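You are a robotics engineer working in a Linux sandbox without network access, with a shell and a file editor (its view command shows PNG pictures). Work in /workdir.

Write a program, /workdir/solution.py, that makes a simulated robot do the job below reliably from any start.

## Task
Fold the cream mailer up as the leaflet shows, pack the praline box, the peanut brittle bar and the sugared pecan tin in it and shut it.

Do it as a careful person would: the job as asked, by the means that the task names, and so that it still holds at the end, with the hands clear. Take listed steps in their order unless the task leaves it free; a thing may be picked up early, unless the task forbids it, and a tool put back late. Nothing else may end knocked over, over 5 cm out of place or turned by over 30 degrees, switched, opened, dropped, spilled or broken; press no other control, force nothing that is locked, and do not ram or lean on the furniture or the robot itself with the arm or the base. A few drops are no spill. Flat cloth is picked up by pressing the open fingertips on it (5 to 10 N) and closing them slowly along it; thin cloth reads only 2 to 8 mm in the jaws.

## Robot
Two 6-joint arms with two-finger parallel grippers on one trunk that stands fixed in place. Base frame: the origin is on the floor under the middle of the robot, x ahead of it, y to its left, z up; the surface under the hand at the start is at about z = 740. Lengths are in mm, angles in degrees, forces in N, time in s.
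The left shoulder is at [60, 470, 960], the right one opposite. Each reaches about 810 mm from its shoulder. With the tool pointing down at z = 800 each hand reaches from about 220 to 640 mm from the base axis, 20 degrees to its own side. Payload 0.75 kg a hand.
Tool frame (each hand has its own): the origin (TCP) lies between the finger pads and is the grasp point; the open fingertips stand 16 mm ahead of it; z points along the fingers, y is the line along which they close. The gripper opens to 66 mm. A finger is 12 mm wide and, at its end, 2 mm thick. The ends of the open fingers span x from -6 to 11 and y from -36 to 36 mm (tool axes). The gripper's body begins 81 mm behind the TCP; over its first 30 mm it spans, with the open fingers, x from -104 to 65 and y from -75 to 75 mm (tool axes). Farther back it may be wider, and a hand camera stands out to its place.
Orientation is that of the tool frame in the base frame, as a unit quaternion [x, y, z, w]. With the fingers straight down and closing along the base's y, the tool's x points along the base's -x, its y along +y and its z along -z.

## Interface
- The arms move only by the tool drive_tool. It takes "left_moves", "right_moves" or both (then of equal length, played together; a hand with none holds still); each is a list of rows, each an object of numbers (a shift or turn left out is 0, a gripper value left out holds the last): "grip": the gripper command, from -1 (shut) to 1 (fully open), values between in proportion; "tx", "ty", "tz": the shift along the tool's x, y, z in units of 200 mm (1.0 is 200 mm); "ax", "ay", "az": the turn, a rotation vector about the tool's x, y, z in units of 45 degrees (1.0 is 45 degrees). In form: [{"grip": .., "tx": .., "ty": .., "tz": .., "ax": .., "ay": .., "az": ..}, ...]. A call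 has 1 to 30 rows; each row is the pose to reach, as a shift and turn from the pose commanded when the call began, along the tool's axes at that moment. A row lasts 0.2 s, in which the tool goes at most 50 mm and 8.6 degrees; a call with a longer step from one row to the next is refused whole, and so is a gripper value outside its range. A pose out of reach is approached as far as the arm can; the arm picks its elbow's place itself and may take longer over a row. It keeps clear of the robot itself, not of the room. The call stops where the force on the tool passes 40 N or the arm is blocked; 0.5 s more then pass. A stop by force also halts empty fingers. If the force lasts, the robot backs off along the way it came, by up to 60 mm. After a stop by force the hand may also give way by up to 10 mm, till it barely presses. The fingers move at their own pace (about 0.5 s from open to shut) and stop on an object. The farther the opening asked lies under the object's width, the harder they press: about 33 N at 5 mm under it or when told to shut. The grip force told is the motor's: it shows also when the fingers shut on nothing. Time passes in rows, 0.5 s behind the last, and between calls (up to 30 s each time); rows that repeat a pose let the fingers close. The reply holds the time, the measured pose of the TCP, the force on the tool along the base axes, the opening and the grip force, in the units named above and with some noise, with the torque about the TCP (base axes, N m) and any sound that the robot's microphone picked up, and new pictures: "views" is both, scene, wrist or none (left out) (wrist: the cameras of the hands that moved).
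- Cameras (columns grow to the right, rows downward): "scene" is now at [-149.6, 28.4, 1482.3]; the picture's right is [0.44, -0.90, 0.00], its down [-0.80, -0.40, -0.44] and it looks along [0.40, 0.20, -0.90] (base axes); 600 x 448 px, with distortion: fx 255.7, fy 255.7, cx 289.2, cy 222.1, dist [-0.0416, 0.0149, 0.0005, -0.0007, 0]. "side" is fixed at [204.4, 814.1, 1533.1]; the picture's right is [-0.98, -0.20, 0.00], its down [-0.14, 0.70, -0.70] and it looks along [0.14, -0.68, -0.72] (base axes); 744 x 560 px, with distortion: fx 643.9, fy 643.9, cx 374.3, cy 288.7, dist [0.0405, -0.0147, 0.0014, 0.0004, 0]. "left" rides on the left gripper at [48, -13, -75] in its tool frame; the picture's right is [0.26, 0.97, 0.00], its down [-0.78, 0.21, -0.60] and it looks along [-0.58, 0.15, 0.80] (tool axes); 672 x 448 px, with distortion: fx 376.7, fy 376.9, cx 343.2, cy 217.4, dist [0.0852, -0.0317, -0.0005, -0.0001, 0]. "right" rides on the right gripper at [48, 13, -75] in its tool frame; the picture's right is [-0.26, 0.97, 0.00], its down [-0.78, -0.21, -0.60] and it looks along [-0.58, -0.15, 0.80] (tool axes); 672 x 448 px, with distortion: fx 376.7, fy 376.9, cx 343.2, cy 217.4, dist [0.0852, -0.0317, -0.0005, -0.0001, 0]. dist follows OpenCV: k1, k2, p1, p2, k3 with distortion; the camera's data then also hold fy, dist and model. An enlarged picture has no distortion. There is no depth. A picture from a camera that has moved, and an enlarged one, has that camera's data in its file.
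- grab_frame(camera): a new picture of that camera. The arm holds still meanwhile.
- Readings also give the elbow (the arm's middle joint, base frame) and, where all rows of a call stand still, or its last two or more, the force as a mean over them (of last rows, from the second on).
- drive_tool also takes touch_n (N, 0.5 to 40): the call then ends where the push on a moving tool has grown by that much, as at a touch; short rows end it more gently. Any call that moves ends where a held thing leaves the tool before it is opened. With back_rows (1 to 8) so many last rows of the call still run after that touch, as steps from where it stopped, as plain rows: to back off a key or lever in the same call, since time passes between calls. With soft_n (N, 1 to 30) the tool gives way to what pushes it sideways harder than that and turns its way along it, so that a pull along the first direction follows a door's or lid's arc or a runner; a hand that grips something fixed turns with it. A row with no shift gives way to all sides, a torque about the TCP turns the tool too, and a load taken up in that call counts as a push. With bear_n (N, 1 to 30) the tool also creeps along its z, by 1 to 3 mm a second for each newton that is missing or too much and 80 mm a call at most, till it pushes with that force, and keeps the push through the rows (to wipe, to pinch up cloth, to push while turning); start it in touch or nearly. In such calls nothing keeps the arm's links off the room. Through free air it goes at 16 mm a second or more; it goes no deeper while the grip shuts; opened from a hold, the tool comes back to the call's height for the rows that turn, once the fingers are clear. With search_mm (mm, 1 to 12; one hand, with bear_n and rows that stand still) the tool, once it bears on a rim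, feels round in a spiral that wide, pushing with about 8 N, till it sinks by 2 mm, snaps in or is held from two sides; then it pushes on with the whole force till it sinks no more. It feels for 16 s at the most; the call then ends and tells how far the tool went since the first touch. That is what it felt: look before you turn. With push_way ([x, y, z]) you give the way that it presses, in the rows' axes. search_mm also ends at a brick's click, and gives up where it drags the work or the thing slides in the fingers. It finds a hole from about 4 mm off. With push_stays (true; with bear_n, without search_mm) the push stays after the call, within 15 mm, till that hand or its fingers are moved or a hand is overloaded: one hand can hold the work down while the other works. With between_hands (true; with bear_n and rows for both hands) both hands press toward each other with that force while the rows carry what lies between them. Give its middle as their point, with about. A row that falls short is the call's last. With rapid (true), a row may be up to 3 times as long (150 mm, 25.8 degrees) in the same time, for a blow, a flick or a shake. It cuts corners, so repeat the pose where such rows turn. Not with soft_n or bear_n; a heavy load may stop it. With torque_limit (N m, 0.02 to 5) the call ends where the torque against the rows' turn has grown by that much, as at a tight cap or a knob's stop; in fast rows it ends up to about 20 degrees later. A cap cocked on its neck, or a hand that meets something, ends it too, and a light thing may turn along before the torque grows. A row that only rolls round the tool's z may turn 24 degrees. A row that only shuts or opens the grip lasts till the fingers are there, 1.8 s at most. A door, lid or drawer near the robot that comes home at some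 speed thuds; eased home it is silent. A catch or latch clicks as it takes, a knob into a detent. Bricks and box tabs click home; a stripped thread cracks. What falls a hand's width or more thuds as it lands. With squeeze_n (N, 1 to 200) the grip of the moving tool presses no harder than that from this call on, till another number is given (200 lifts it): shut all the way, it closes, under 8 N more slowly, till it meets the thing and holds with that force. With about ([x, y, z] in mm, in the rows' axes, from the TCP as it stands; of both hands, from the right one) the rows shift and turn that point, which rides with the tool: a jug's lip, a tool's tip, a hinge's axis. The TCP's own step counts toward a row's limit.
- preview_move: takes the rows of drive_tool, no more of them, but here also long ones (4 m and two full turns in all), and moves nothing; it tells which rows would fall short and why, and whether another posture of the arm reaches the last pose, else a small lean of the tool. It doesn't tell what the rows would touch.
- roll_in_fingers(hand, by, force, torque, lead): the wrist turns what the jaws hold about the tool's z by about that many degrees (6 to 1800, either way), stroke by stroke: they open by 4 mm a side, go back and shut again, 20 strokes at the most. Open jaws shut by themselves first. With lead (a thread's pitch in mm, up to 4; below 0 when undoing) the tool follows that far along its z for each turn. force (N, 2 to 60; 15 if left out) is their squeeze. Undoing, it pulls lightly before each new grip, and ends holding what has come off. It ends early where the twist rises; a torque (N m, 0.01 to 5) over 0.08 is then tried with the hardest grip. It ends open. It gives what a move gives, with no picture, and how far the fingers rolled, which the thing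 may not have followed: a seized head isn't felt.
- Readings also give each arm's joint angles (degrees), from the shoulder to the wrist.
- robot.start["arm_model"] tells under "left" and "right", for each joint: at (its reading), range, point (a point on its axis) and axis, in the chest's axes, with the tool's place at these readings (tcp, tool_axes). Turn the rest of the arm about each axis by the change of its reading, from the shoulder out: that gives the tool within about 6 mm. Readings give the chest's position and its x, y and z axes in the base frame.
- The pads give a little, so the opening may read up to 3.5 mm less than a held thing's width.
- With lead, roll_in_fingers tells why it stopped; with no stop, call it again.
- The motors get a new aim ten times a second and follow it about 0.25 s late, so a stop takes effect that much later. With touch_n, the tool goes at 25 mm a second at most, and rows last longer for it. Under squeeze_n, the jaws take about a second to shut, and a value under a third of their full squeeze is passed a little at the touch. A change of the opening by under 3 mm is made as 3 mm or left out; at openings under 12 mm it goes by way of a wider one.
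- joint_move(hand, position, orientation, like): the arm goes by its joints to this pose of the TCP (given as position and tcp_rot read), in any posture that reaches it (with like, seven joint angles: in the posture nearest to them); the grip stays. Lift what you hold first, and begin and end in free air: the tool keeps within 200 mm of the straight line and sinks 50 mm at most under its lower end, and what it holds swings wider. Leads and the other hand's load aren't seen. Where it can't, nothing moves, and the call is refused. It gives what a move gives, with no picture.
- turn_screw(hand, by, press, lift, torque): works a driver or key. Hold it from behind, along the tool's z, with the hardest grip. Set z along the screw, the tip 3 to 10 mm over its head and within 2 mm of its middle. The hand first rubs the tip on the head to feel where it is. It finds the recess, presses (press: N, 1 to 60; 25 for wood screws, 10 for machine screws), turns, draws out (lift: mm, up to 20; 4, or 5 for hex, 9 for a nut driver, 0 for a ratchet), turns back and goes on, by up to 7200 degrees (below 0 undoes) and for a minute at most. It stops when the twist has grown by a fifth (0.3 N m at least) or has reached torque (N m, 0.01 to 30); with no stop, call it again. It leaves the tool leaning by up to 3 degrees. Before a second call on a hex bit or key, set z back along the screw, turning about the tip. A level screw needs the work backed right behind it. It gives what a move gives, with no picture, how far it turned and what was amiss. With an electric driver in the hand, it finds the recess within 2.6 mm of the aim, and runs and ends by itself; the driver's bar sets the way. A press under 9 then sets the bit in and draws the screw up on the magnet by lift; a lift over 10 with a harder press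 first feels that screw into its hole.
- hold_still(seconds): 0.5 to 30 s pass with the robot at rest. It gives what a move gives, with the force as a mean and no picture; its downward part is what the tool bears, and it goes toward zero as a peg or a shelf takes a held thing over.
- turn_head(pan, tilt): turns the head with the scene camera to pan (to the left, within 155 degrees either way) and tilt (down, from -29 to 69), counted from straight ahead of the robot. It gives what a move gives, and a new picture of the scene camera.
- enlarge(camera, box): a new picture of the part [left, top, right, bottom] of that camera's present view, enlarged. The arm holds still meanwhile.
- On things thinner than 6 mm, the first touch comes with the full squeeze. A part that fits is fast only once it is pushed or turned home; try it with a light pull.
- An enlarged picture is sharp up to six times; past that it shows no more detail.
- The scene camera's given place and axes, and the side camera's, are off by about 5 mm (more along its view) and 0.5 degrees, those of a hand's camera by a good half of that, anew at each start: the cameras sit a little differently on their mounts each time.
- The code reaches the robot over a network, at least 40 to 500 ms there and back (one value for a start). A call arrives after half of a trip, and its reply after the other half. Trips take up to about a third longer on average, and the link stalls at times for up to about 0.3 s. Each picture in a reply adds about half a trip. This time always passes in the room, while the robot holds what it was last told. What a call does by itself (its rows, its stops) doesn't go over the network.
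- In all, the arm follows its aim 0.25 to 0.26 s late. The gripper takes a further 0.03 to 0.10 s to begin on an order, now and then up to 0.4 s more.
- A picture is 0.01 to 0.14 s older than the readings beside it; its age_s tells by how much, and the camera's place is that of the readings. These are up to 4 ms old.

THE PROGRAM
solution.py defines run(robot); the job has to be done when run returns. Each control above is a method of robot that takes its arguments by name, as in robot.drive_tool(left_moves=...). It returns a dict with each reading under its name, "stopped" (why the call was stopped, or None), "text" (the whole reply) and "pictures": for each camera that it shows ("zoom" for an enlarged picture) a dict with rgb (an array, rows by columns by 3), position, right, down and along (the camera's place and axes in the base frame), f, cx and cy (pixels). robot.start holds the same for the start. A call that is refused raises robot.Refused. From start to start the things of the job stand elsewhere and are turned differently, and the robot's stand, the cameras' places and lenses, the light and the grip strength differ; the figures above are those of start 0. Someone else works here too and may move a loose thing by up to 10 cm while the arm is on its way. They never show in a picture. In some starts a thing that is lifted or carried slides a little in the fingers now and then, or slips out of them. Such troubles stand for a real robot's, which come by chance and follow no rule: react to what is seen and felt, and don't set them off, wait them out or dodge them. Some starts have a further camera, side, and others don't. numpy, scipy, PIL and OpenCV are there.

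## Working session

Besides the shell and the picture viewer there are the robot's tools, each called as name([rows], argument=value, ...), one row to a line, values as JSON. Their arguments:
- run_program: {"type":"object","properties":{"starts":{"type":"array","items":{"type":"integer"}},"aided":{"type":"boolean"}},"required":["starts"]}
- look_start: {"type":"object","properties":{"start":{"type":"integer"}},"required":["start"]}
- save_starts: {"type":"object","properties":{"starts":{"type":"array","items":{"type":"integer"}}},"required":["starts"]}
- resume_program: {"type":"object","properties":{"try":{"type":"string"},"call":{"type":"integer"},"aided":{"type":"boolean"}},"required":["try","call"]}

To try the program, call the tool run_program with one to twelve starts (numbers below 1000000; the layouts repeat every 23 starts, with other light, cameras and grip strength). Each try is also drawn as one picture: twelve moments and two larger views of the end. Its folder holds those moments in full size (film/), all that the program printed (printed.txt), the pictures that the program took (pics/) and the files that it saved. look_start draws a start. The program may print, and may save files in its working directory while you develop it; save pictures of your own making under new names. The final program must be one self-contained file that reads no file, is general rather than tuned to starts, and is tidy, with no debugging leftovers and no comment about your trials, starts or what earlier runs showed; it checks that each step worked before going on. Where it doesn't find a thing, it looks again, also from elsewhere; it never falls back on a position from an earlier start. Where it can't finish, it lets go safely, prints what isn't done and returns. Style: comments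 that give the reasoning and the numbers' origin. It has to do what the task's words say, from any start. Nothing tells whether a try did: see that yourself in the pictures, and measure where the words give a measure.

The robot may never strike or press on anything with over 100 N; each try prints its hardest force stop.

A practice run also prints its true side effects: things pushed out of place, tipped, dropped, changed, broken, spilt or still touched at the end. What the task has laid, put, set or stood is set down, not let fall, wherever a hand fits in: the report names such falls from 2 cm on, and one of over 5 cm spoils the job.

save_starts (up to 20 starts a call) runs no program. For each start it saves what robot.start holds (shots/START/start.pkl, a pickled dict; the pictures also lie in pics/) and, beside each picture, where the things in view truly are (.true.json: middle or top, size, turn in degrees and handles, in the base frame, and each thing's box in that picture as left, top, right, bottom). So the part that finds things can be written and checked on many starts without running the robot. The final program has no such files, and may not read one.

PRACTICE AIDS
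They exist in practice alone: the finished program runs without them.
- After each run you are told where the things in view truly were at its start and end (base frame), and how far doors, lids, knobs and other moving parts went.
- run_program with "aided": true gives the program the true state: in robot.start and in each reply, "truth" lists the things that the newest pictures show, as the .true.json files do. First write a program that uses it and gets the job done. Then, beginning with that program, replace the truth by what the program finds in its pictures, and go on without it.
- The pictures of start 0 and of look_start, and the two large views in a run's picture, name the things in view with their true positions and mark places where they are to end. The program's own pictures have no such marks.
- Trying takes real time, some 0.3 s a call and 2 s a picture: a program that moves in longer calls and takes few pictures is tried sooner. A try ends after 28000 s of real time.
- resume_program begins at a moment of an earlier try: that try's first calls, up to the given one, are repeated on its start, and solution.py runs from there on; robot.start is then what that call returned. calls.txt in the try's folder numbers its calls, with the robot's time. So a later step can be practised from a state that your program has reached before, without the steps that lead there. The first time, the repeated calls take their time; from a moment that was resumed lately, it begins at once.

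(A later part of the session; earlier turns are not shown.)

```bash
cd /workdir; cat src/g_shut.py src/h_run.py src/z_dev.py
```

```text
class Shutter(Folder):
    """Packs the open box and shuts it."""

    checked = None      # the mailer as it was last seen from two sides, with the hands off

    def lean_back(self):
        """The gripper is wider than the box is deep, so back wall and lid have to lean out of its way."""
        self.hold("left", "top")
        R = self.box.R @ axes(leaning(1, 30, -25), Y, -X)

        def tip(a, off=0):
            return Way(self.box.folded({"back": a}).on("tuck", 10, 232, CARD + 4 + off), R, 0, step=14)

        self.enter("right", tip(90, 10), 200)
        self.move("right", *[tip(a) for a in (80, 70, 60)], Way(), Way(), tip(80, 10))
        self.leave("right")
        self.look({"back": 64})

    def seat(self):
        """Where the next item's foot belongs: in the middle, as the wings and the tuck flap hang along the walls.

        The fingers' backs need more room, the deeper they go; the leaning back wall gives it.
        """
        return np.array([0, 7 if self.packed else 12, CARD + ITEM_HEIGHT * len(self.packed)])

    def inside(self, name):
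        """Looks where the item lies in the box, on those packed before; None if it does not."""
        view = self.look()
        # The front wall hides a part of the floor.
        view.dark |= view.covered(block((-93, 93), (-44, -41), (0, 60)) @ self.box.R.T + self.box.origin)
        centre, _, seen = find_item(view, name, self.box.origin - 130, self.box.origin + 130, TABLE + self.seat()[2], 0.5)
        place = self.box.local(centre)
        return place if seen and abs(place[0]) < 75 and abs(place[1]) < 50 else None

    def pack(self, name):
        self.release()
        place = self.inside(name)
        if place is None:
            self.put_in(name)
            place = self.inside(name)
        for _ in range(3):
            if place is None:
                raise Trouble(f"the {name} is not in the box")
            # Farther off it would be in the way of a wing or of the tuck flap.
            if abs(place[0]) < 14 and place[1] > self.seat()[1] - 9:
                self.packed.append(name)
                return
            self.shove(place)
            place = self.inside(name)

    def put_in(self, name):
        self.take(name)
        hand, s, (_, y, foot) = self.carried.hand, SIDE[self.carried.hand], self.seat()
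        p, held = self.arm[hand].aim
        R = self.box.R @ reaching(-s * X, np.degrees(np.arccos(-held[2, 2])))

        def at(x, z):
            return self.box.at(x, y, z) - R @ self.carried.offset

        beside = at(s * 210, 30)
        # On the way there the wrist must roll the way round that keeps off its stop.
        rolls = [bearing(q - shoulder(hand)) + wrap(bearing(-A[:, 0]) - bearing(q - shoulder(hand))) for q, A in ((p, held), (beside, R))]
        self.move(hand, Way((p + beside) / 2, rot_z((rolls[1] - rolls[0]) / 2) @ held), Way(beside, R))
        self.look()
        self.check_load()
        if self.load_slid():
            # The pads hold only its upper 12 mm, so it gets a new grip before it goes over the wall.
            if not self.grip(hand, name, self.set_on_table()):
                raise Trouble(f"the {name} could not be gripped again")
        R = self.box.R @ reaching(-s * X, np.degrees(np.arccos(-held[2, 2])))
        self.move(hand, Way(at(s * 175, 82), R), Way(at(0, 82)))
        self.set_down(at(0, foot))
        self.move(hand, self.way([0, y, 80], step=12), self.way([0, 0, 100]))
        self.leave(hand)

    def shove(self, place):
        """Slides an item that lies off its seat there, with a fingertip on it."""
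        hand = "right" if place[0] > 0 else "left"
        self.hold(OTHER[hand], "top")
        R, shift = axes(leaning(SIDE[hand], 12, 0), Y, -SIDE[hand] * X), self.box.R @ (self.seat() - place)
        # The shut fingers are a wedge, which has to clear the walls. An item that fell may lie aslant.
        self.enter(hand, self.way([*np.clip(place[:2], (-55, -16), (55, 20)), WALL_TOP + 6], R, 0))
        self.feel_down(hand, depths=[4] * 15)
        p = self.where(hand)[0]
        self.move(hand, Way(p, push=-4 * Z), Way(p + shift, push=2 * unit(shift) - 4 * Z, step=5))
        self.leave(hand)
        self.release()

    def crease_tuck(self):
        """Twists the flap in a pinch, and so brings the back wall upright.

        Its spring against the front wall is all that holds the lid shut, so it is bent to 100 only.
        """
        self.hold("left", "top")
        rest, bent = self.box.angles["back"], self.box.angles["tuck"]

        def grip(a, back, off=0, width=None):
            A, t = self.box.folded({"back": back, "tuck": a}).frames()["tuck"]
            z = -sin(80) * X - cos(80) * Y
            return Way(A @ (np.array([42, 218, CARD / 2]) - off * z) + t, A @ axes(z, Z, Y), width, step=14)

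        self.enter("right", grip(bent, rest, 60, 50), 170)
        self.move("right", grip(bent, rest), Way(width=0), Way(), Way())
        self.check_pinch("right", "tuck flap")
        self.move("right", *[grip(a, np.interp(a - bent, (0, 40), (rest, 92))) for a in (10, 20, 30, 45, 60, 75, 90, 100) if a > bent])
        self.pause(3)
        self.move("right", *[grip(a, 90) for a in (90, 78, 66)], Way(width=30), Way(), grip(60, 90, 60))
        self.leave("right", 160)
        self.look({"back": 89, "tuck": 56})
        if self.box.angles["back"] > 80:
            self.locked["back"] = 90     # its ears are now caught in the side walls

    def crease_wing(self, hand):
        """By a twist, as a push hard enough to break the crease would turn the box round."""
        s, name = SIDE[hand], hand + " wing"
        self.hold(OTHER[hand], "top")
        rest, z = self.box.angles[name], -s * cos(55) * X - sin(55) * Y

        def grip(a, off=0, width=None):
            A, t = self.box.folded({name: a}).frames()[name]
            return Way(A @ (np.array([s * 102, 148, CARD / 2]) - off * z) + t, A @ axes(z, Z, -Y), width, step=14)

        self.enter(hand, grip(rest, 50, 40), 160)
        self.move(hand, grip(rest), Way(width=0), Way(), Way())
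        self.check_pinch(hand, "wing")
        self.move(hand, *[grip(a) for a in (10, 20, 30, 45, 58) if a > rest], Way())
        self.move(hand, grip(45), grip(34), Way(width=24), Way(), grip(30, 50))
        self.leave(hand, 150)
        self.look({name: 28})

    def fold_wing(self, hand):
        """Pinches the wing flat on the lid. It then stays past square and clears the side wall."""
        s, name = SIDE[hand], hand + " wing"
        self.hold(OTHER[hand], "top")

        def tip(a, off=0, out=0, force=0):
            """One finger on the wing's outside; the other closes in on the lid's back."""
            frames = self.box.folded({name: a}).frames()
            (A, t), (L, lid) = frames[name], frames["lid"]
            p = A @ [s * (122 + out), 154, -off - np.interp(a, (0, 25, 90, 180), (7, 2, 1.5, 0))] + t
            width = 66 if a <= 90 else min(66, (p - lid) @ L[:, 2] + np.interp(a, (90, 130, 175), (22, 4, 0)))
            push = force * (A[:, 2] - 0.6 * (a < 50) * s * A[:, 0] - 0.5 * (a < 130) * L[:, 1])
            return Way(p - width / 2 * L[:, 2], L @ axes(-s * cos(15) * X - sin(15) * Y, Z, -Y), width, push, step=8)

        rest = self.box.angles[name]
        self.enter(hand, tip(rest - 10, 8, 45), 150)
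        self.move(hand, tip(rest - 10, 4), *[tip(a, force=np.interp(a, (40, 90, 130, 150), (1, 2.5, 3, 0)))
                                             for a in (rest, *range(45, 136, 15), 145, 155, 165, 172) if a >= rest])
        self.move(hand, Way(width=0), Way(), Way(), squeeze_n=12)
        self.pause(4)
        self.move(hand, *[tip(a) for a in (160, 145, 130, 115, 100)], tip(90, 30), squeeze_n=200)
        self.leave(hand, 130)
        self.look({name: 102})

    def crease_lid(self):
        self.hold("right", "top")
        R = self.box.R @ axes(leaning(-1, 35, 0), Y, -X)

        def tip(a, off=0, force=0):
            A, t = self.box.folded({"lid": a}).frames()["lid"]
            p = A @ [20, 174, -off - np.interp(a, (0, 24, 48), (14, 8, 1))] + t
            return Way(p, R, 0, force * (A[:, 2] - 0.5 * (a < 40) * A[:, 1]), step=8)

        self.enter("left", tip(0, 12), 215)
        self.move("left", tip(0), *[tip(a, force=np.interp(a, (16, 32), (5, 2))) for a in range(8, 65, 8)])
        self.pause(3)
        self.move("left", *[tip(a) for a in (52, 40, 30)])
        self.leave("left", 180)
        self.look({"lid": 33})

    def tuck_in(self):
        """One finger on the lid and one on the tuck flap bend the flap under and steer it behind the wall."""
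        self.hold("right", "top")
        along = self.box.R[:, 0]

        def facing(y):
            down = np.cross(y, along)
            return axes(cos(16) * down + sin(16) * along, y, -along), down

        def span(lid, tuck, up=0, off=0, on_lid=0, on_tuck=0):
            frames = self.box.folded({"lid": lid, "tuck": tuck}).frames()
            (L, l), (T, t) = frames["lid"], frames["tuck"]
            a, b = L @ [0, 165, -off] + l, T @ [0, 227, 0] + t
            R, down = facing(unit(a - b))
            return Way((a + b) / 2 - (up + 1.4) * down, R, np.linalg.norm(a - b), on_lid * L[:, 2] + on_tuck * T[:, 2], step=5)

        def push(lid, width=66, up=0, force=4):
            """The rear finger alone; the front one opens away from the wall."""
            L, l = self.box.folded({"lid": lid}).frames()["lid"]
            y = self.box.R @ rot(np.interp(lid, (62, 80), (24, 0)) * X) @ Y
            R, down = facing(y)
            return Way(L @ [0, 165, 0] + l - width / 2 * y - (up + 1.4) * down, R, width, force * L[:, 2], step=5)

        lid, tuck = self.box.angles["lid"], self.box.angles["tuck"]
        if lid > 56 and self.box.local(self.box.on("tuck", 0, 247, 0))[1] > -46:
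            self.enter("left", push(lid - 4, up=15, force=0), 140)       # the flap is in already
        else:
            # A lid that has been down before rests lower. Up to 50 the flap still swings clear of the wall.
            low = np.clip(lid + 2, 42, 50)
            first = max(lid + 2, 38)
            self.enter("left", span(first, tuck, 25, 3), 0)
            self.move("left", span(first, tuck, 8, 3))
            # The flap stops on the wings at 115; its edge then passes 10 mm behind the front wall.
            for stage in ([span(first + 2, tuck, 0, 3, 0, 1), span(first + 3, max(tuck, 68), 0, 3, 0, 3), span(low, 80, 0, 3, 0, 4)],
                          [span(low, 92, 0, 3, 0, 5), span(low, 104, 0, 2, 0, 6), span(low + 1, 116, 0, 0, 1, 7)],
                          [span(51, 116, 0, 0, 2.5, 7), span(56, 116, 0, 0, 3, 7), span(62, 115, 0, 0, 3, 7)]):
                self.move("left", *stage, Way(push=stage[-1].push))
            self.move("left", push(62, 46), push(62, 56), push(64))
        for a in (72, 82, 93):
            self.move("left", push(a - 5), push(a))
            if self.where("left")[0][2] - self.arm["left"].aim[0][2] > 9:
                break       # something is in the lid's way, and is not to be forced
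        else:
            self.pause(10)
        self.move("left", push(a - 7, force=0), push(a - 7, up=40, force=0))
        self.leave("left", 130)
        self.check_lid()

    def check_lid(self):
        """To the scene camera a half-raised lid is edge-on and its flap looks like a shut lid, so a hand looks too."""
        self.release()
        R, (facing, place) = self.box.R @ axes(leaning(-1, 20, 0), Y, -X), self.mount["left"]
        self.jump("left", self.box.at(0, 0, 85) - R @ (330 * facing[:, 2] + place), R)
        self.move("left", Way(width=66), Way(), Way())
        side_view = self.hand_view("left")
        self.park("left")
        self.look({"lid": 90, "tuck": 90}, side_view)
        self.checked = self.box


# ------------------------------------------------------------------ the job

class Job(Shutter):

    def begin(self):
        for hand in HANDS:
            self.park(hand)
        self.face_table()
        self.look_flat()
        for hand in HANDS:
            self.learn_mount(hand)
        self.calibrate()

    def stages(self):
        """Lists of steps in the leaflet's order: what to do, how, and how to tell that it is done."""

        def past(name, angle):
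            return lambda: self.box.angles[name] > angle

        def side(hand, angle):
            return lambda: self.roll_of(hand) > angle

        def laid():
            return self.goal is not None and (self.near(self.goal, 3) or max(self.box.angles.values()) > 12)

        yield [("find the mailer", self.begin, (), lambda: self.scene_error.any())]
        yield [("lay the blank straight", self.place, (), laid),
               ("crease the back wall", self.crease_back, (), past("back", 25)),
               ("crease the front wall", self.bring_down, (), past("front", 25)),
               ("fold the front wall up", self.fold_front, (), past("front", 70)),
               ("fold the back wall up", self.fold_back, (), past("back", 65))]
        yield [(f"fold the {hand} {wall} ear in", self.fold_ear, (hand, wall), past(f"{hand} {wall} ear", 65))
               for hand in HANDS for wall in ("back", "front")]
        for hand in HANDS[::-1]:
            yield [(f"crease the {hand} side", self.crease_side, (hand,), side(hand, 7)),
                   (f"raise the {hand} side", self.raise_side, (hand,), side(hand, 38)),
                   (f"lock the {hand} side", self.roll_side, (hand,), lambda: hand + " inner" in self.locked)]
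        for name in ITEMS:
            yield [("lean the lid back", self.lean_back, (), lambda: self.box.angles["back"] < 68),
                   (f"pack the {name}", self.pack, (name,), lambda: name in self.packed)]
        yield [("fold the tuck flap", self.crease_tuck, (), lambda: self.box.angles["tuck"] > 40 and "back" in self.locked)]
        for hand in HANDS[::-1]:
            yield [(f"crease the {hand} wing", self.crease_wing, (hand,), past(hand + " wing", 15)),
                   (f"fold the {hand} wing", self.fold_wing, (hand,), past(hand + " wing", 92))]
        yield [("crease the lid", self.crease_lid, (), past("lid", 20)),
               ("shut the lid", self.tuck_in, (), past("lid", 85)),
               ("check the lid", self.check_lid, (), lambda: self.checked is self.box)]

    def complete(self, steps):
        """Goes on with the first of the steps that is not done, so one that comes undone is repeated."""
        tries = dict.fromkeys((step[0] for step in steps), 0)
        while left := [step for step in steps if not step[3]()]:
            what, action, arguments, _ = left[0]
            tries[what] += 1
            if tries[what] > 5:
                raise Trouble(f"could not {what}")
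            self.attempt(what, action, arguments)

    def attempt(self, what, action, arguments):
        """After a trouble the hands are cleared, and the mailer is measured anew."""
        try:
            action(*arguments)
        except (Trouble, ValueError, cv2.error) as trouble:      # the latter two from a picture that shows nothing useful
            print(f"Trying to {what}: {trouble}")
            self.retreat()
            if self.goal is not None:
                with suppress(Trouble):
                    self.look({name: self.box.angles[name] for name in self.broken if name not in self.locked})

    def retreat(self):
        """Sets down what is carried, lets go and parks both hands, the holder last."""
        if self.carried:
            with suppress(Trouble):
                self.put_down()
        self.carried = None
        for hand in sorted(HANDS, key=lambda hand: hand == self.holder[0]):
            if not self.parked(hand):
                with suppress(Trouble):
                    self.move(hand, Way(self.where(hand)[0], width=min(self.reading[hand + "_width"] + 12, 66)), Way(), Way(), squeeze_n=200)
                    self.leave(hand, 110, 40)
            # Where that way is barred, straight up and then by the joints.
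            if not self.parked(hand):
                with suppress(Trouble):
                    self.move(hand, Way(self.where(hand)[0] + 90 * Z, loose=True))
                with suppress(Trouble):
                    self.park(hand)
        self.holder = (None, None)

    def work(self):
        try:
            for steps in self.stages():
                self.complete(steps)
            print("The mailer is folded, packed and shut.")
        except Exception as trouble:        # whatever it is, the hands let go safely
            self.retreat()
            print(f"Not done: {trouble}, nor what comes after it. Packed: {', '.join(self.packed) or 'nothing'}.")


def run(robot):
    Job(robot).work()


# ================= dev layer
import pickle,os,sys,time,glob,traceback
DRY=os.environ.get('DRY')
np.set_printoptions(precision=1,suppress=True,linewidth=200)
LOG=open('log.txt','w'); LOOKS_F=open('looks.pkl','wb'); HAND_F=open('hand.pkl','wb')
def log(*a): print(*a,file=LOG,flush=True)
def myname(n): return n[13:].replace('lid wing','wing').replace('wall top','top').replace(' wall','').replace(' flap','')
def short(n): return ''.join(w[0] for w in n.replace('wing','W').replace('top','T').replace('tuck','K').replace('lid','D').split())
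KNOWN={}
def pivot(n):
    P=PANELS[n]; y={'front ear':-76.1,'back ear':76.4,'wing':147.9}.get(n.split(' ',1)[-1],P[1][1]); return P[1][0],y,1.5
def true_mailer(T,known=KNOWN):
    ms=[t for t in T if t['name']=='cream mailer']; parts={myname(t['name']):t for t in T if 'now' in t}
    known.update({n:t['now'] for n,t in parts.items()})
    if not ms: return None
    m=ms[0]; hid=[]
    for n in parts:
        k=PANELS[n][0]
        while k!='floor':
            if k not in parts and k not in hid: hid.append(k)
            k=PANELS[k][0]
    mk=lambda x:Mailer(x[:3],rot_z(x[3])@rot([x[4],x[5],0]),{**known,**dict(zip(hid,x[6:]))})
    def res(x):
        b=mk(x); F=b.frames(); o=[b.at(0,0,1.5)-m['centre'],[wrap(x[3]-m['yaw']),np.hypot(x[4],x[5])-m['tilt']],[.003*(v-known.get(k,0)) for k,v in zip(hid,x[6:])]]
        for n,t in parts.items(): o+=[F[n][0]@pivot(n)+F[n][1]-t['pivot'],60*(F[n][0]@PANELS[n][2]-t['axis'])]
        return np.concatenate(o)
    x=least_squares(res,[*m['centre'],m['yaw'],-m['tilt']-.01,0.01,*[known.get(k,0) for k in hid]],loss='soft_l1').x
    if m['tilt']<.6 and abs(x[2]-740)<1.5: x[2]=740; x[4:6]=0
    x[6:]=wrap(x[6:]-60)+60; known.update(zip(hid,x[6:]))
    return mk(x)
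def floor_down(b):
    R=rot_z(b.yaw); return Mailer(np.r_[(b.at(0,44,1.5)-R@[0,44,1.5])[:2],740],R,b.angles,np.degrees(np.arcsin(-b.R[2,1]))>10)
class Count:
    def __init__(s,robot): s._r=robot; s.n=0; s.start=robot.start; s.Refused=robot.Refused; s.last={}; s.pos={}
    def __getattr__(s,name):
        def f(**k):
            s.n+=1; r=getattr(s._r,name)(**k)
            if name=='preview_move': return r
            o=[]
            for l in r['text'].split('\n'):
                if any(w in l for w in ('sound','heard','click','thud')): o.append(l)
            if r.get('stopped'): o.append('STOP '+r['stopped'][:60])
            for t in r.get('truth',[]):
                if 'now' in t:
                    n=short(myname(t['name'])); KNOWN[myname(t['name'])]=t['now']
                    if abs(t['now']-s.last.get(n,0))>2: s.last[n]=t['now']; o.append(f"{n}={t['now']:.0f}")
                elif t['name'] in ITEMS or t['name']=='cream mailer':
                    v=np.r_[t['centre'],t['yaw'],t['tilt']]; n=t['name'].split()[-1]
                    if abs(v-s.pos.get(n,0)).max()>1: s.pos[n]=v; o.append(f"{n}{np.round(v-[0,0,740,0,0]).astype(int)}".replace('  ',' '))
            s.note+=' '+' '.join(o) if o else ''
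            return r
        return f
class Dev(Job):
    TRUE=False; STOP=None; states={}
    def call(s,name,**k):
        r=Job.call(s,name,**k)
        if s.robot.note and name not in('drive_tool','preview_move'): log(f'  #{s.robot.n} {name[:5]}',s.robot.note); s.robot.note=''
        return r
    def move_both(s,ways,**k):
        try: Job.move_both(s,ways,**k)
        finally:
            o=[]
            for h in ways:
                p,R=s.where(h); b=s.box or Mailer([0,0,0],np.eye(3)); f=lambda v:','.join(f'{x:.0f}' for x in v)
                o.append(f"{h[0].upper()} {f(b.local(p))} e{f((p-s.arm[h].aim[0])@b.R)} w{s.reading[h+'_width']:.0f}")
            fr=sys._getframe(1); fr=fr.f_back if fr.f_code.co_name=='move' else fr
            if s.robot.note or fr.f_code.co_name not in('enter','leave','lift_off') or max(abs(s.where(h)[0]-s.arm[h].aim[0]).max() for h in ways)>3: log(f'  #{s.robot.n} {fr.f_code.co_name}',*o,'|'+s.robot.note)
            s.robot.note=''
    def enlarged(s,*a):
        s.view=Job.enlarged(s,*a); return s.view
    def look(s,expected=None,second=None):
        prior=s.box; t0=time.process_time(); expected=expected or {}
        try: return Job.look(s,expected,second)
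        finally:
            T=s.reading.get('truth'); b=true_mailer(T) if T else None; b=b and Mailer(s.G[0]@b.origin+s.G[1],s.G[0]@b.R,b.angles); pic=s.reading['pictures']['zoom']
            rec=dict(n=s.robot.n,step=s.step,pic={**pic,'rgb':cv2.imencode('.png',pic['rgb'])[1]},camera=s.view.camera,prior=prior.__dict__,seen=s.box.__dict__,locked=dict(s.locked),expected=expected,holder=s.holder,packed=list(s.packed),leaflet=s.leaflet,
                hands={h:(*s.where(h),s.reading[h+'_width']) for h in HANDS},true=b and (b.origin,b.R,b.angles),truth=T)
            pickle.dump(rec,LOOKS_F); LOOKS_F.flush(); f,n=evidence(s.view,s.box)
            o=f'  #{s.robot.n} SEE q{f/max(n,1):.2f} {s.box.origin[:2]} {s.box.yaw:.1f} '+'tipped '*int(s.box.tipped)+' '.join(f'{short(n)}{v:.0f}' for n,v in s.box.angles.items() if n in expected and len(expected)<5 or abs(v-prior.angles[n])>3)
            if b:
                c=floor_down(b); o+=f' ERR {(s.box.origin-c.origin)[:2]} {wrap(s.box.yaw-c.yaw):.1f} '+' '.join(f'{short(n)}{v-c.angles[n]:+.0f}' for n,v in s.box.angles.items() if abs(v-c.angles[n])>4 and n not in s.locked)
                if s.TRUE: s.box=c
            log(o,f'({time.process_time()-t0:.0f}s)')
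    def calibrate(s):
        Job.calibrate(s); T=s.reading.get('truth'); b=true_mailer(T) if T else None
        if b: G=s.box.R@b.R.T; s.G=(G,s.box.origin-G@b.origin)
        log('CAL',s.arm['left'].zero,s.arm['right'].zero,s.scene_error,b and ((s.box.origin-b.origin)[:2],round(wrap(s.box.yaw-b.yaw),1)))
    def complete(s,steps):
        s.stage+=1
        if s.stage>=s.first: Job.complete(s,steps)
    def attempt(s,what,step,arguments):
        s.step=what; log(f"== #{s.robot.n} t{s.reading['t']:.0f} {what}")
        st={'goal':s.goal and s.goal.__dict__}|{k:v for k,v in s.__dict__.items() if k not in('robot','reading','arm','box','scene','view','hv','first','count','goal','checked')}
        s.states[s.robot.n]=pickle.dumps((st,{h:a.__dict__ for h,a in s.arm.items()},s.box and s.box.__dict__,getattr(s,'scene',None) and {k:v for k,v in s.scene.__dict__.items() if k not in('rgb','light','dark','tones','clear')},KNOWN,{k:v for k,v in s.reading.items() if k not in('pictures','arm_model')}))
        pickle.dump(s.states,open('states.pkl','wb'))
        if what==s.STOP: raise KeyboardInterrupt
        s.count[what]=s.count.get(what,0)+1
        if s.count[what]>1: print('again:',what,f'#{s.robot.n}')
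        if s.count[what]>s.TRIES: raise KeyboardInterrupt
        def logged(*a):
            try: step(*a)
            except Trouble as t: log('TROUBLE',t); raise
            except Exception: log('TROUBLE',traceback.format_exc()); raise
        Job.attempt(s,what,logged,arguments)
    def item_true(s,name):
        t=[t for t in s.reading.get('truth',[]) if t['name']==name]
        return s.G[0]@t[0]['centre']+s.G[1]-8*Z if t else np.full(3,np.nan)
    def hand_view(s,hand,picture=None):
        v=Job.hand_view(s,hand,picture); s.hv=v
        if s.table is not None: pickle.dump(dict(n=s.robot.n,step=s.step,hand=hand,rgb=cv2.imencode('.jpg',s.reading['pictures'][hand]['rgb'])[1],pic={k:x for k,x in s.reading['pictures'][hand].items() if k!='rgb'},camera=v.camera,where=s.where(hand),by=sys._getframe(1).f_code.co_name),HAND_F); HAND_F.flush()
        return v
    def grip(s,hand,name,centre):
        ok=Job.grip(s,hand,name,centre); c=s.carried
        p,R=s.where(hand); log(f'  #{s.robot.n} GRIP',ok,c and (c.offset,'true off',s.item_true(name)-p-R@c.offset)); return ok
    def load_slid(s):
        r=Job.load_slid(s); c=s.carried; p,R=s.where(c.hand)
        log(f'  #{s.robot.n} SLID',r,'true off',s.item_true(c.name)-p-R@c.offset); return r
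    def inside(s,name):
        r=Job.inside(s,name)
        if r is not None: log(f'  #{s.robot.n} INSIDE',r,'true',s.box.local(s.item_true(name)))
        return r
    G=(np.eye(3),np.zeros(3)); stage=-1; first=0; TRIES=4; count={}
def run(robot):
    g=Dev(Count(robot)); g.robot.note=''; t0=time.time()
    if RESUME:
        cands=[(r,n,pickle.loads(pickle.load(open(f'/workdir/runs/{r}/states.pkl','rb'))[n])) for r,n in (RESUME if isinstance(RESUME,list) else [RESUME])]
        cands=[c for c in cands if os.path.basename(os.getcwd()).split('start')[1].split('_')[0]==c[0].split('start')[1].split('_')[0]] or cands
        r_,n_,(st,arms,box,scene,kn,rd)=min(cands,key=lambda c:abs(c[2][5]['t']-robot.start.get('t',c[2][5]['t']))); log('RESUMED',r_,n_)
        g.__dict__.update(st); g.goal=g.goal and Mailer(**g.goal); g.box=box and Mailer(**box); KNOWN.update(kn); g.robot.n=n_; g.first=g.stage; g.stage=-1; g.reading={**rd,**robot.start}
        g.scene=View.__new__(View); g.scene.__dict__.update(scene)
        for h in HANDS: g.arm[h].__dict__.update(arms[h])
    try: g.work()
    except KeyboardInterrupt: print('stopped at',g.step)
    except Exception: print(traceback.format_exc()[-700:])
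    finally:
        log(f"END t{g.reading['t']:.0f} real {time.time()-t0:.0f}")
```

```bash
cd /workdir; cat src/d_eyes.py src/e_place.py
```

```text
def leaning(side, out, back):
    """Direction, in the mailer's frame, of fingers whose wrist leans to their own side and toward the lid."""
    return unit([-side * np.tan(np.radians(out)), -np.tan(np.radians(back)), -1])


WORK_YAW = -90      # the mailer is worked with its lid away from the robot
PARKING = np.array([270, 480, 960])     # the left hand's place out of the scene camera's way
# Lean outward, lean back and the hand camera's bearing (0 ahead, 90 inward), like those of the work.
LOOKS = ((5, 0, -90), (0, -15, -45), (10, -20, 0), (25, 5, 0), (25, 0, 90), (50, 10, 80),
         (60, 0, 100), (15, 15, 150), (35, 5, 165))


class Eyes(Rig):
    """Looks at things, and learns where the cameras and the hands truly are."""

    def __init__(self, robot):
        super().__init__(robot)
        self.scene_error = np.zeros(6)
        self.mount = {}
        self.box = None
        self.broken = set()     # creases that have been bent
        self.locked = {}        # creases that can no longer move, and their angles
        self.items = {}         # place and yaw of the sweets on the table
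        self.packed = []
        self.table = self.leaflet = None        # their outlines

    def parked(self, hand):
        return np.linalg.norm(self.arm[hand].aim[0] - PARKING * [1, -SIDE[hand], 1]) < 40

    def park(self, hand):
        if not self.parked(hand):
            self.jump(hand, PARKING * [1, -SIDE[hand], 1], axes(-Z, Y))

    def face_table(self):
        self.scene = View(self.call("turn_head", pan=0, tilt=55)["pictures"]["scene"])

    def enlarged(self, points, margin=0):
        """A new, enlarged scene picture that holds these points."""
        uv = self.scene.pixels(np.array(points, float), nudged(self.scene.camera, self.scene_error))
        box = np.r_[np.maximum(uv.min(0) - margin, 0), np.minimum(uv.max(0) + margin, self.scene.size - 1)]
        picture = self.call("enlarge", camera="scene", box=[int(v) for v in box])["pictures"]["zoom"]
        return View(picture, nudged(camera_of(picture), self.scene_error))

    def overview(self):
        return self.enlarged([(x, y, TABLE) for x in (190, 850) for y in (-600, 600)])

    def look_flat(self):
        """Finds the flat blank, first roughly on the whole table and then from close."""
        for _ in range(3):
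            self.box, seen = find_blank(self.overview())
            if seen > 0.55:
                view = self.enlarged(np.c_[RIM[1], np.zeros(len(RIM[1]))] @ self.box.R.T + self.box.origin, 8)
                self.box, seen = find_blank(view)
            if seen > 0.55:
                return view
            for hand in HANDS:
                self.park(hand)
        raise Trouble("the flat mailer is not to be seen")

    def look(self, expected=None, second=None):
        """Measures the mailer anew. `expected` gives the creases that were worked, and their likely angles."""
        expected = expected or {}
        view = self.enlarged([self.box.at(x, y, z) for x in (-235, 235) for y, z in ((-125, 0), (-125, 60), (260, 0), (130, 215))])
        arms = view.covered(*self.bodies("left"), *self.bodies("right"))
        hidden = cv2.dilate(arms, np.ones((15, 15))) & view.dark
        for name in self.packed:
            inside = view.covered(block((-80, 80), (-40, 40), (CARD, 55)) @ self.box.R.T + self.box.origin)
            hidden |= inside & cv2.morphologyEx(np.uint8(colour_score(view, *ITEMS[name][2:]) > 0.9), cv2.MORPH_OPEN, np.ones((3, 3)))
        view.ignore(hidden)
        # An unbroken crease stays flat. A broken one moves a little whenever the mailer is handled.
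        self.broken |= {name for name, a in self.box.angles.items() if name in expected or abs(a) > 12}
        box = self.box.folded({name: 0 for name in CREASES if name not in self.broken}).folded(self.locked)
        spreads = {name: 0 if name in self.locked else 8 if name in expected else 3 if a else 1.5 for name, a in box.angles.items()}
        can_tip = 10 < expected.get("back", box.angles["back"]) and box.angles["back"] < 60 and not self.locked
        box, seen = track(Judge(view, self.leaflet, second), box, expected, spreads, (False, True) if can_tip else (False,))
        if seen < 0.6:
            raise Trouble("the mailer is not to be made out")
        self.box = box
        return view

    def hand_view(self, hand, picture=None):
        """A new picture of the hand's camera, placed by the true fingertips."""
        picture = picture or self.call("grab_frame", camera=hand)["pictures"][hand]
        (p, R), mount = self.where(hand), self.mount[hand]
        return View(picture, (R @ mount[0], p + R @ mount[1]))

    def learn_mount(self, hand):
        for _ in range(3):
            picture = self.call("grab_frame", camera=hand)["pictures"][hand]
            (p, R), camera = self.arm[hand].read(self.reading), camera_of(picture)
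            self.mount[hand], seen = find_mount(View(picture, (R.T @ camera[0], R.T @ (camera[1] - p))))
            if seen > 0.8:
                return
            # Black fingers show only against something bright.
            self.jump(hand, self.box.origin + [0, -SIDE[hand] * 100, 150], axes(-Z, Y))
        raise Trouble(f"the {hand} camera does not show its fingers")

    def sightings(self, hand):
        """From several postures: the joints as read, and the fingertips' pose as the blank shows it."""
        s, mount, found = SIDE[hand], self.mount[hand], []
        target = np.array([380, 0, TABLE]) + np.clip(self.box.at(0, 45, 0) - [380, 0, TABLE], -60, 60)
        for out, back, turn in LOOKS:
            z, camera = rot_z(WORK_YAW) @ leaning(s, out, back), rot_z(s * turn) @ X
            R = axes(z, np.cross(z, camera), camera)
            # From 320 mm most of the blank fits the picture.
            p = target - R @ (320 * mount[0][:, 2] + mount[1])
            p[0], p[2] = min(p[0], 480), max(p[2], TABLE + 130)
            if joint_room(self.arm[hand].joints(p, R)) < 3:
                continue
            self.jump(hand, p, R)
            view, (p, R) = self.hand_view(hand), self.where(hand)

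            def model(x):
                turned, moved = nudged((R, p), x)
                return self.box, (turned @ mount[0], moved + turned @ mount[1])

            x, spread, seen, sought = align(view, mailer_outline(view, model), [3, 3, 5, 12, 12, 12, 0.5],
                                            (60, 40, 24, 12, 6, 4, 4))
            if seen > max(35, 0.75 * sought):
                found.append((hand, inverse(hand, *self.arm[hand].read(self.reading)), nudged((R, p), x), spread[:6, :6]))
        self.park(hand)
        return found

    def calibrate(self):
        """Finds each joint's zero and the scene camera's error, with the flat blank as the target."""
        for _ in range(3):
            before = self.box
            found = [sighting for hand in HANDS for sighting in self.sightings(hand)]
            view = self.look_flat()
            moved = np.linalg.norm(self.box.at(0, 200, 0) - before.at(0, 200, 0)) + np.linalg.norm(self.box.origin - before.origin)
            if moved < 4 and all(sum(s[0] == hand for s in found) >= 3 for hand in HANDS):
                break
        else:
            raise Trouble("the hand cameras do not show the blank well enough")

        def misfits(x):
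            # The blank's own place is known only as well as the scene camera's.
            turn, out = rot_z(x[14]), [x / ([1, 1, 1, 2, 1.5, 4] * 2 + [8, 8, 1])]
            for hand, q, (seen_R, seen_p), spread in found:
                p, R = forward(hand, q + x[:12].reshape(2, 6)[HANDS.index(hand)])
                seen_R, seen_p = turn @ seen_R, before.origin + [x[12], x[13], 0] + turn @ (seen_p - before.origin)
                misfit = np.r_[rotvec(seen_R.T @ R), seen_R.T @ (p - seen_p)]
                out.append(np.linalg.solve(np.linalg.cholesky(spread + np.diag([0.15] * 3 + [0.5] * 3) ** 2), misfit))
            return np.concatenate(out)

        x = least_squares(misfits, np.zeros(15), loss="soft_l1").x
        for hand, zero in zip(HANDS, x[:12].reshape(2, 6)):
            self.arm[hand].zero = zero
            self.arm[hand].shift = 1.2 * Z      # touches show the fingertips this much higher
        self.box = Mailer(before.origin + [x[12], x[13], 0], rot_z(x[14]) @ before.R)
        model = lambda x: (self.box, nudged(view.camera, x))
        self.scene_error = align(view, mailer_outline(view, model), [0.5, 0.5, 0.5, 4, 4, 7, 0.3], (40, 24, 12, 6, 4, 4))[0][:6]


STAND_FRONT, STAND_TOP = 180, 833       # the robot's own stand
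# Under x = 365 the stand is in the hands' way, and over 395 the lid is out of their reach.
HOME = Mailer([376, 0, TABLE], rot_z(WORK_YAW))
ITEM_RANGE = ((170, -620), (760, 620))  # the part of the table that the hands reach
EASY = np.array([400, 350, TABLE])      # beside the work, in the middle of the left hand's reach
# The way to a grasp, in the tool's axes. From its second point the item shows whole between the fingers.
APPROACH = np.array([(55, 0, -105), (45, 0, -60), (0, 0, -35), (0, 0, 0)])


def level(v):
    return unit(np.asarray(v, float) * [1, 1, 0])


def reaching(along, lean):
    """Fingers that lean back against `along` and close across it; the camera is under them."""
    return axes(sin(lean) * along - cos(lean) * Z, np.cross(Z, along), -along)


def pressing(hand, p, turn=0, lean=0):
    """Shut fingers that press at p; they lean the more, the farther they have to reach."""
    away = (p - shoulder(hand)) * [1, 1, 0]
    return reaching(unit(away), lean + np.interp(np.linalg.norm(away), (430, 690), (0, 43))) @ rot_z(turn)


# Its foot and a grid on its top, from the fingertips in the tool's axes, and the edges seen on that grid.
Load = namedtuple("Load", "hand name offset grid edges")


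def item_gap(name, centre, yaw, points):
    return -depth_in(centre[:2] + item_outline(name, yaw), points).max()


class Hands(Eyes):
    """Basic moves. Points and axes given to way() are in the mailer's frame."""

    def way(self, p, R=None, width=None, push=(0, 0, 0), step=24):
        M = self.box.R
        return Way(self.box.at(*p), None if R is None else M @ R, width, M @ np.array(push, float), step)

    def finger_way(self, p, R, width, other, **more):
        """The same for one finger's tip; the second finger lies toward `other` from it."""
        return self.way(p + R[:, 1] * np.sign(R[:, 1] @ other) * width / 2, R, width, **more)

    def stand_gap(self, p, R):
        """The room between a hand and the robot's stand, with the arms' bases (210 mm square) on it."""
        x, y, z = (HAND_BODY @ R.T + p).T
        return min(np.maximum(x - STAND_FRONT, z - STAND_TOP).min(), np.maximum(x - 165, abs(abs(y) - 470) - 105).min())

    def fits(self, hand, p, R):
        """Whether the arm reaches this pose, clear of its stand, the table and the leaflet."""
        body = HAND_BODY @ R.T + p
        return (joint_room(self.arm[hand].joints(p, R, loose=True)) > 3 and abs(inverse(hand, p, R)[5]) < 162
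                and self.stand_gap(p, R) > 18 and body[:, 2].min() > TABLE + 22 and self.leaflet_gap(body) > 8)

    def leaflet_gap(self, points):
        """The leaflet leans back by some 25 degrees, so there is more room higher up."""
        if np.shape(points)[-1] == 3:
            points = points - 0.3 * (points[..., 2:] - TABLE) * X
        return 999 if self.leaflet is None else -depth_in(self.leaflet, points).max()

    def mailer_gap(self, p, R):
        """The room between a hand at this pose and the mailer's edges."""
        edges = placed(self.box, RIM[0], np.c_[RIM[1], np.zeros(len(RIM[1]))])
        return np.linalg.norm((np.vstack([HAND_BODY, FINGERS]) @ R.T + p)[:, None] - edges[::2], axis=2).min()

    def near(self, goal, slack):
        off = (*(self.box.origin - goal.origin)[:2], wrap(self.box.yaw - goal.yaw))
        return (np.abs(off) < slack * np.array([3.5, 10, 2.5])).all()

    def pause(self, seconds):
        self.call("hold_still", seconds=seconds)

    def feel_down(self, *hands, depths=(11, 4, 4, 4)):
        """Sinks till the fingers rest on something, which shows in their falling behind the aim."""
        for depth in depths:
            self.move_both({hand: [Way(self.arm[hand].aim[0] - depth * Z, step=3)] for hand in hands})
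            hands = [hand for hand in hands if self.where(hand)[0][2] - self.arm[hand].aim[0][2] < 2]
            if not hands:
                return
        raise Trouble(f"the {hands[0]} hand feels nothing under it")

    def press(self, hand, force):
        self.feel_down(hand)
        self.move(hand, Way(self.where(hand)[0], push=-force * Z))

    def lift_off(self, height, *hands):
        """The push ends first, or the fingers would drag what they pressed."""
        places = {hand: self.where(hand)[0] for hand in hands}
        self.move_both({hand: [Way(p + 2 * Z), Way(p + height * Z)] for hand, p in places.items()})


class Carrier(Hands):
    """Finds the sweets, picks them up and sets them down."""

    def find_items(self, view):
        found = {name: find_item(view, name, *ITEM_RANGE) for name in ITEMS if name not in self.packed}
        self.items = {name: (centre, yaw) for name, (centre, yaw, seen) in found.items() if seen}

    def locate(self, name):
        """An item's place and yaw, from the scene camera or else from a hand's camera."""
        for hand in HANDS:
            self.park(hand)
        self.find_items(self.overview())
        for x, y in ((330, 330), (480, 250), (330, -330), (480, -250), (330, 60)):
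            if name in self.items:
                break
            hand = "left" if y > 0 else "right"
            self.jump(hand, [x, y, TABLE + 280], reaching(level([x, y, 0] - shoulder(hand)), 0))
            centre, yaw, seen = find_item(self.hand_view(hand), name, *ITEM_RANGE)
            if seen:
                self.items[name] = (centre, yaw)
            self.park(hand)
        if name not in self.items:
            raise Trouble(f"the {name} is not to be seen")
        return self.items[name]

    def others_gap(self, name, points):
        return min([999] + [item_gap(other, *pose, points) for other, pose in self.items.items() if other != name])

    def grasp(self, hand, name, centre, yaw):
        """A pose that takes the item across its width, steep enough to go into the mailer; or None."""
        away = level(centre - shoulder(hand))
        turns = range(-140, 141, 20) if ITEMS[name][0] == ITEMS[name][1] else wrap(yaw - bearing(away) + np.array([0, 180]))
        for lean in (12, 2):
            for turn in sorted(turns, key=abs):
                R = reaching(rot_z(turn) @ away, lean)
                p = centre + (3 + 5 * sin(lean)) * Z
                path = p + np.linspace(APPROACH[:-1], APPROACH[1:], 4).reshape(-1, 3) @ R.T
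                if (self.others_gap(name, p + np.outer((-38, 38), R[:, 1])) > 10 and all(self.fits(hand, q, R) for q in path)
                        and not (self.locked and min(self.mailer_gap(q, R) for q in path[::2]) < 15)):
                    return p, R
        return None

    def pull(self, hand, name, centre, yaw):
        """Slides an item that cannot be gripped where it lies by 80 mm, with a fingertip on it."""
        start, rim = centre + ITEM_HEIGHT * Z, placed(self.box, RIM[0], np.c_[RIM[1], np.zeros(len(RIM[1]))])
        rim = rim[rim[:, 2] < TABLE + 20]

        def merit(way):
            path = [centre + distance * way for distance in (30, 55, 80)]
            room = min(min(self.others_gap(name, spot[:2] + item_outline(name, yaw)), item_gap(name, spot, yaw, rim)) for spot in path)
            on_table = depth_in(self.table, path[-1]) > 40 and self.leaflet_gap(path[-1]) > 50
            return (on_table, room > 5, bool(self.grasp(hand, name, path[-1], yaw)), -np.linalg.norm(path[-1] - EASY * [1, -SIDE[hand], 1]))

        for way in sorted((rot_z(a) @ X for a in range(0, 360, 15)), key=merit, reverse=True):
            poses = (pressing(hand, start, turn, lean) for lean in (0, 10, -12, -25) for turn in (0, 45, -45, 90, -90))
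            R = next((R for R in poses if all(self.fits(hand, p, R) for p in (start, start + 70 * Z, start + 80 * way))), None)
            if R is not None:
                break
        else:
            raise Trouble(f"the {name} lies out of reach")
        self.jump(hand, start + 70 * Z, R)
        self.move(hand, Way(start + 10 * Z, width=0), Way())
        self.press(hand, 4)
        self.move(hand, Way(self.where(hand)[0] + 80 * way, push=2 * way - 4 * Z, step=8))
        self.lift_off(60, hand)

    def take(self, name):
        """Picks the item up by 30 mm."""
        for _ in range(7):
            centre, yaw = self.locate(name)
            hand = "left" if centre[1] > 0 else "right"
            pose = self.grasp(hand, name, centre, yaw)
            if not pose:
                self.pull(hand, name, centre, yaw)
            elif self.pick(hand, name, centre, yaw, *pose):
                return
        raise Trouble(f"the {name} does not come to lie where it can be taken")

    def pick(self, hand, name, centre, yaw, p, R):
        """Gives whether the item was still there."""
        above, near = p + APPROACH[:2] @ R.T
        self.jump(hand, above, R)
        self.move(hand, Way(near, width=66), squeeze_n=200)
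        # The hand's camera is the more exact, and a second look shows whether someone is moving the item.
        first, (now, turned, seen) = (find_item(self.hand_view(hand), name, centre - 120, centre + 120) for _ in range(2))
        turn = wrap(turned - yaw, 180) * (ITEMS[name][0] > ITEMS[name][1])
        if seen and np.linalg.norm(now - centre) < 15 and np.linalg.norm(now - first[0]) < 2.5 and abs(turn) < 10:
            p, R = p + now - centre, rot_z(turn) @ R
            self.move(hand, Way(p + R @ APPROACH[2], R), Way(p, step=10))
            if self.where(hand)[0][2] < p[2] + 5 and self.grip(hand, name, now):
                return True
            self.move(hand, Way(self.where(hand)[0], width=66), Way(), Way(), Way(p + R @ APPROACH[2]), squeeze_n=200)
        self.move(hand, Way(above))
        return False

    def grip(self, hand, name, centre):
        """Closes on the item, notes how it sits in the fingers and lifts it. Sweets dent from 7 N on."""
        self.move(hand, Way(width=0), Way(), Way(), squeeze_n=5)
        (p, R), (length, width), view = self.where(hand), ITEMS[name][:2], self.hand_view(hand)
        along, below = level(-R[:, 0]), (TABLE - p[2]) * Z
        now, _, seen = find_item(view, name, centre - 60, centre + 60, least=0.9)
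        ahead = ((now if seen else centre) - p) @ along
        if not self.holds(hand, name) or abs(ahead) > 14:
            return False
        u, v = np.meshgrid(np.arange(-20, length / 2 + 3, 0.7), np.arange(5 - width / 2, width / 2 - 5, 0.7))
        grid = (u[..., None] * along + v[..., None] * R[:, 1] + below + ITEM_HEIGHT * Z) @ R
        self.carried = Load(hand, name, (ahead * along + below) @ R, grid, wrapper_edges(view, p + grid @ R.T))
        self.move(hand, Way(p + 30 * Z, step=12))
        self.check_load()
        return True

    def holds(self, hand, name):
        return abs(self.reading[hand + "_width"] - ITEMS[name][1] + 1) <= 5

    def check_load(self):
        if not self.holds(*self.carried[:2]):
            raise Trouble(f"the {self.carried.name} has slipped out of the {self.carried.hand} hand")

    def load_slid(self):
        """Whether the load's lettering no longer shows where it did, or shows as if 2 mm or more lower."""
        hand, _, _, grid, before = self.carried
        (p, R), view = self.where(hand), self.hand_view(hand)
        fields = [wrapper_edges(view, p + grid @ R.T - drop * Z) for drop in (0, *range(2, 9))]
        alike = [(before * field).sum() / np.linalg.norm(before) / np.linalg.norm(field) for field in fields]
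        return alike[0] < max(0.25, *alike[1:])

    def set_down(self, p):
        """Lowers the load till it stands (the fingers then at p) and opens just clear of it."""
        hand, name = self.carried[:2]
        self.move(hand, Way(p + 8 * Z, step=12), Way(p - 1.5 * Z, step=3), Way())
        self.carried = None
        self.move(hand, Way(self.where(hand)[0], width=ITEMS[name][1] + 5), Way(), Way(), squeeze_n=200)

    def set_on_table(self):
        """Gives the place of its foot."""
        hand, _, offset = self.carried[:3]
        p, R = self.arm[hand].aim
        p = np.r_[p[:2], TABLE - (R @ offset)[2]]
        self.set_down(p)
        self.move(hand, Way(p, step=3))
        return p + R @ offset

    def put_down(self):
        """Gives up carrying: the load, if it is still there, is set on the table beside the mailer."""
        hand, name, offset = self.carried[:3]
        if self.holds(hand, name):
            p, R = self.where(hand)
            x, y, _ = self.box.local(p + R @ offset)
            if abs(x) < 170 and abs(y) < 80 and self.locked:
                self.move(hand, *[Way(self.box.at(x, y, 84) - R @ offset) for x in (x, SIDE[hand] * 210)])
            self.set_on_table()
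        self.carried = None

    def stow(self, keep_clear):
        """Sets the load down on free table beside the work, turned so that it is easy to take again."""
        hand, name, offset = self.carried[:3]
        (p, R), easy = self.arm[hand].aim, EASY * [1, -SIDE[hand], 1]
        spots = sorted((easy + [x, y, 0] for x in range(-140, 201, 20) for y in range(-260, 261, 20)),
                       key=lambda spot: np.linalg.norm(spot - easy))
        # Roomy places first: beside the table's edge, the leaflet, the other sweets and the blank's way.
        for edge, leaflet, others, blank in ((70, 130, 80, 55), (55, 80, 66, 45)):
            for spot in spots:
                if (depth_in(self.table, spot) < edge or self.leaflet_gap(spot) < leaflet or self.others_gap(name, spot) < others
                        or np.linalg.norm(keep_clear - spot[:2], axis=1).min() < blank + 20):
                    continue
                for turn in (0, 20, -20, 40, -40, 60, -60, 80, -80):
                    facing = rot_z(bearing(spot - shoulder(hand)) - bearing(p - shoulder(hand)) + turn) @ R
                    end, yaw = spot - facing @ offset, bearing(facing[:, 1]) + 90
                    way = [Way(end + 30 * Z, facing), Way(end), Way(end - 100 * facing[:, 2])]
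                    if (item_gap(name, spot, yaw, keep_clear) > blank and self.fits(hand, end, facing)
                            and self.grasp(hand, name, spot, yaw) and self.arm[hand].reaches(*way)):
                        self.move(hand, way[0])
                        self.set_down(end)
                        self.move(hand, way[2])
                        return
        raise Trouble(f"there is no free place for the {name}")


class Placer(Carrier):
    """Moves the flat blank to where both hands can work it, and the sweets out of its way."""

    goal = None

    def survey(self):
        view = self.overview()
        self.table, self.leaflet = find_table(view, self.box)
        if self.table is None:
            raise Trouble("the table is not to be seen")
        self.find_items(view)

    def clear(self, boxes):
        """Moves an item that lies within a finger's room (40 mm) of the blank at these poses, if any does."""
        keep_clear = np.vstack([box.origin[:2] + RIM[1][::2] @ box.R[:2, :2].T for box in boxes])
        for name, (centre, yaw) in self.items.items():
            if item_gap(name, centre, yaw, keep_clear) < 40:
                self.take(name)
                self.stow(keep_clear)
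                return True
        return False

    def work_place(self):
        """As near HOME as the leaflet allows."""
        edge = np.argmax(depth_in(self.table, np.c_[np.arange(400), np.zeros(400)]) > 0)
        # A finger must not meet the table's edge just outside the blank's.
        wanted = HOME.origin[0] if edge < 254 else edge + 98
        best = (-np.inf,)
        for y in (0, -10, 10, -20, 20):
            for x in np.arange(wanted, 320, -1):
                box = Mailer([x, y, TABLE], HOME.R)
                if self.leaflet_gap(np.vstack(blank_shape(box))) > 5:
                    best = max(best, (min(x, 370) - abs(y) / 9, box), key=lambda choice: choice[0])
                    break
        if len(best) == 1:
            raise Trouble("the leaflet leaves no room for the blank")
        return best[1]

    def route(self, goal):
        """Poses from here to the goal. The blank turns about its middle and keeps off the leaflet."""
        middle, turn = np.array([0, 45, 0]), wrap(goal.yaw - self.box.yaw)
        start, shift = self.box.at(*middle), goal.at(*middle) - self.box.at(*middle)
        count = int(max(abs(turn) / 3, np.linalg.norm(shift) / 8)) + 1
        boxes = [self.box]
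        for u in np.arange(1, count + 1) / count:
            R = rot_z(self.box.yaw + u * turn)
            box = Mailer(start + u * shift - R @ middle, R)
            box.origin[0] -= max(5 - self.leaflet_gap(np.vstack(blank_shape(box))), 0)
            boxes.append(box)
        return boxes

    def drag(self, route):
        """Slides the blank along as much of the route as both hands, pressed on it, can follow.

        One hand cannot turn it: the table's friction acts out at the panels' corners.
        """
        spots = [(s * x, y, CARD) for s in (-1, 1) for x, y in ((65, 0), (125, 0), (190, 0), (65, 75), (60, 150), (65, -75), (30, 220))]

        def poses(hand, spot):
            for box in route:
                p = box.at(*spot)
                R = pressing(hand, p)
                # To press and pull, the hand is told to go some 10 mm farther, and the robot checks that pose against its stand.
                if (not self.fits(hand, p, R) or self.stand_gap(p - [8, 0, 10], R) < 16
                        or depth_in(self.table, p) < 15 or -SIDE[hand] * p[1] < -190):
                    return
                yield p, R

        left, right = ([list(poses(hand, spot)) for spot in spots] for hand in HANDS)
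        best = (1.0,)
        for a in left:
            for b in right:
                apart = [p[1] - q[1] > 80 and np.linalg.norm(p - q) > 150 for (p, _), (q, _) in zip(a, b)]
                count = (apart + [False]).index(False)
                if count and count - abs(np.linalg.norm(a[0][0] - b[0][0]) - 250) / 1000 > best[0]:
                    best = (count - abs(np.linalg.norm(a[0][0] - b[0][0]) - 250) / 1000, a[:count], b[:count])
        if len(best) == 1:
            raise Trouble("the hands find no place to press the blank")
        paths = dict(zip(HANDS, best[1:]))
        for hand, path in paths.items():
            self.jump(hand, path[0][0] + 90 * Z, path[0][1])
        self.move_both({hand: [Way(path[0][0] + 10 * Z, width=0)] for hand, path in paths.items()})
        self.feel_down(*HANDS)
        ways = {}
        for hand, path in paths.items():
            off = self.where(hand)[0] - path[0][0]
            places = np.array([p + off for p, _ in path])
            # Card slides on the table at half the force that presses it.
            pulls = [3.5 * step / max(np.linalg.norm(step), 3) - 7 * Z for step in np.diff(places, axis=0)]
            ways[hand] = [Way(places[0], push=-7 * Z)] + [Way(p, R, push=pull) for p, (_, R), pull in zip(places[1:], path[1:], pulls)]
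        self.move_both(ways)
        self.move_both({hand: [Way(2 * way[-1].p - self.where(hand)[0], push=way[-1].push, step=3)] for hand, way in ways.items()})
        self.lift_off(90, *HANDS)

    def place(self):
        for _ in range(14):
            for hand in HANDS:
                self.park(hand)
            self.look_flat()
            self.survey()
            goal = self.work_place()
            route = self.route(goal)
            if self.clear(route):
                continue
            if self.near(goal, 1):
                self.goal = goal
                return
            self.drag(route)
        raise Trouble("the blank does not get to its place")
```

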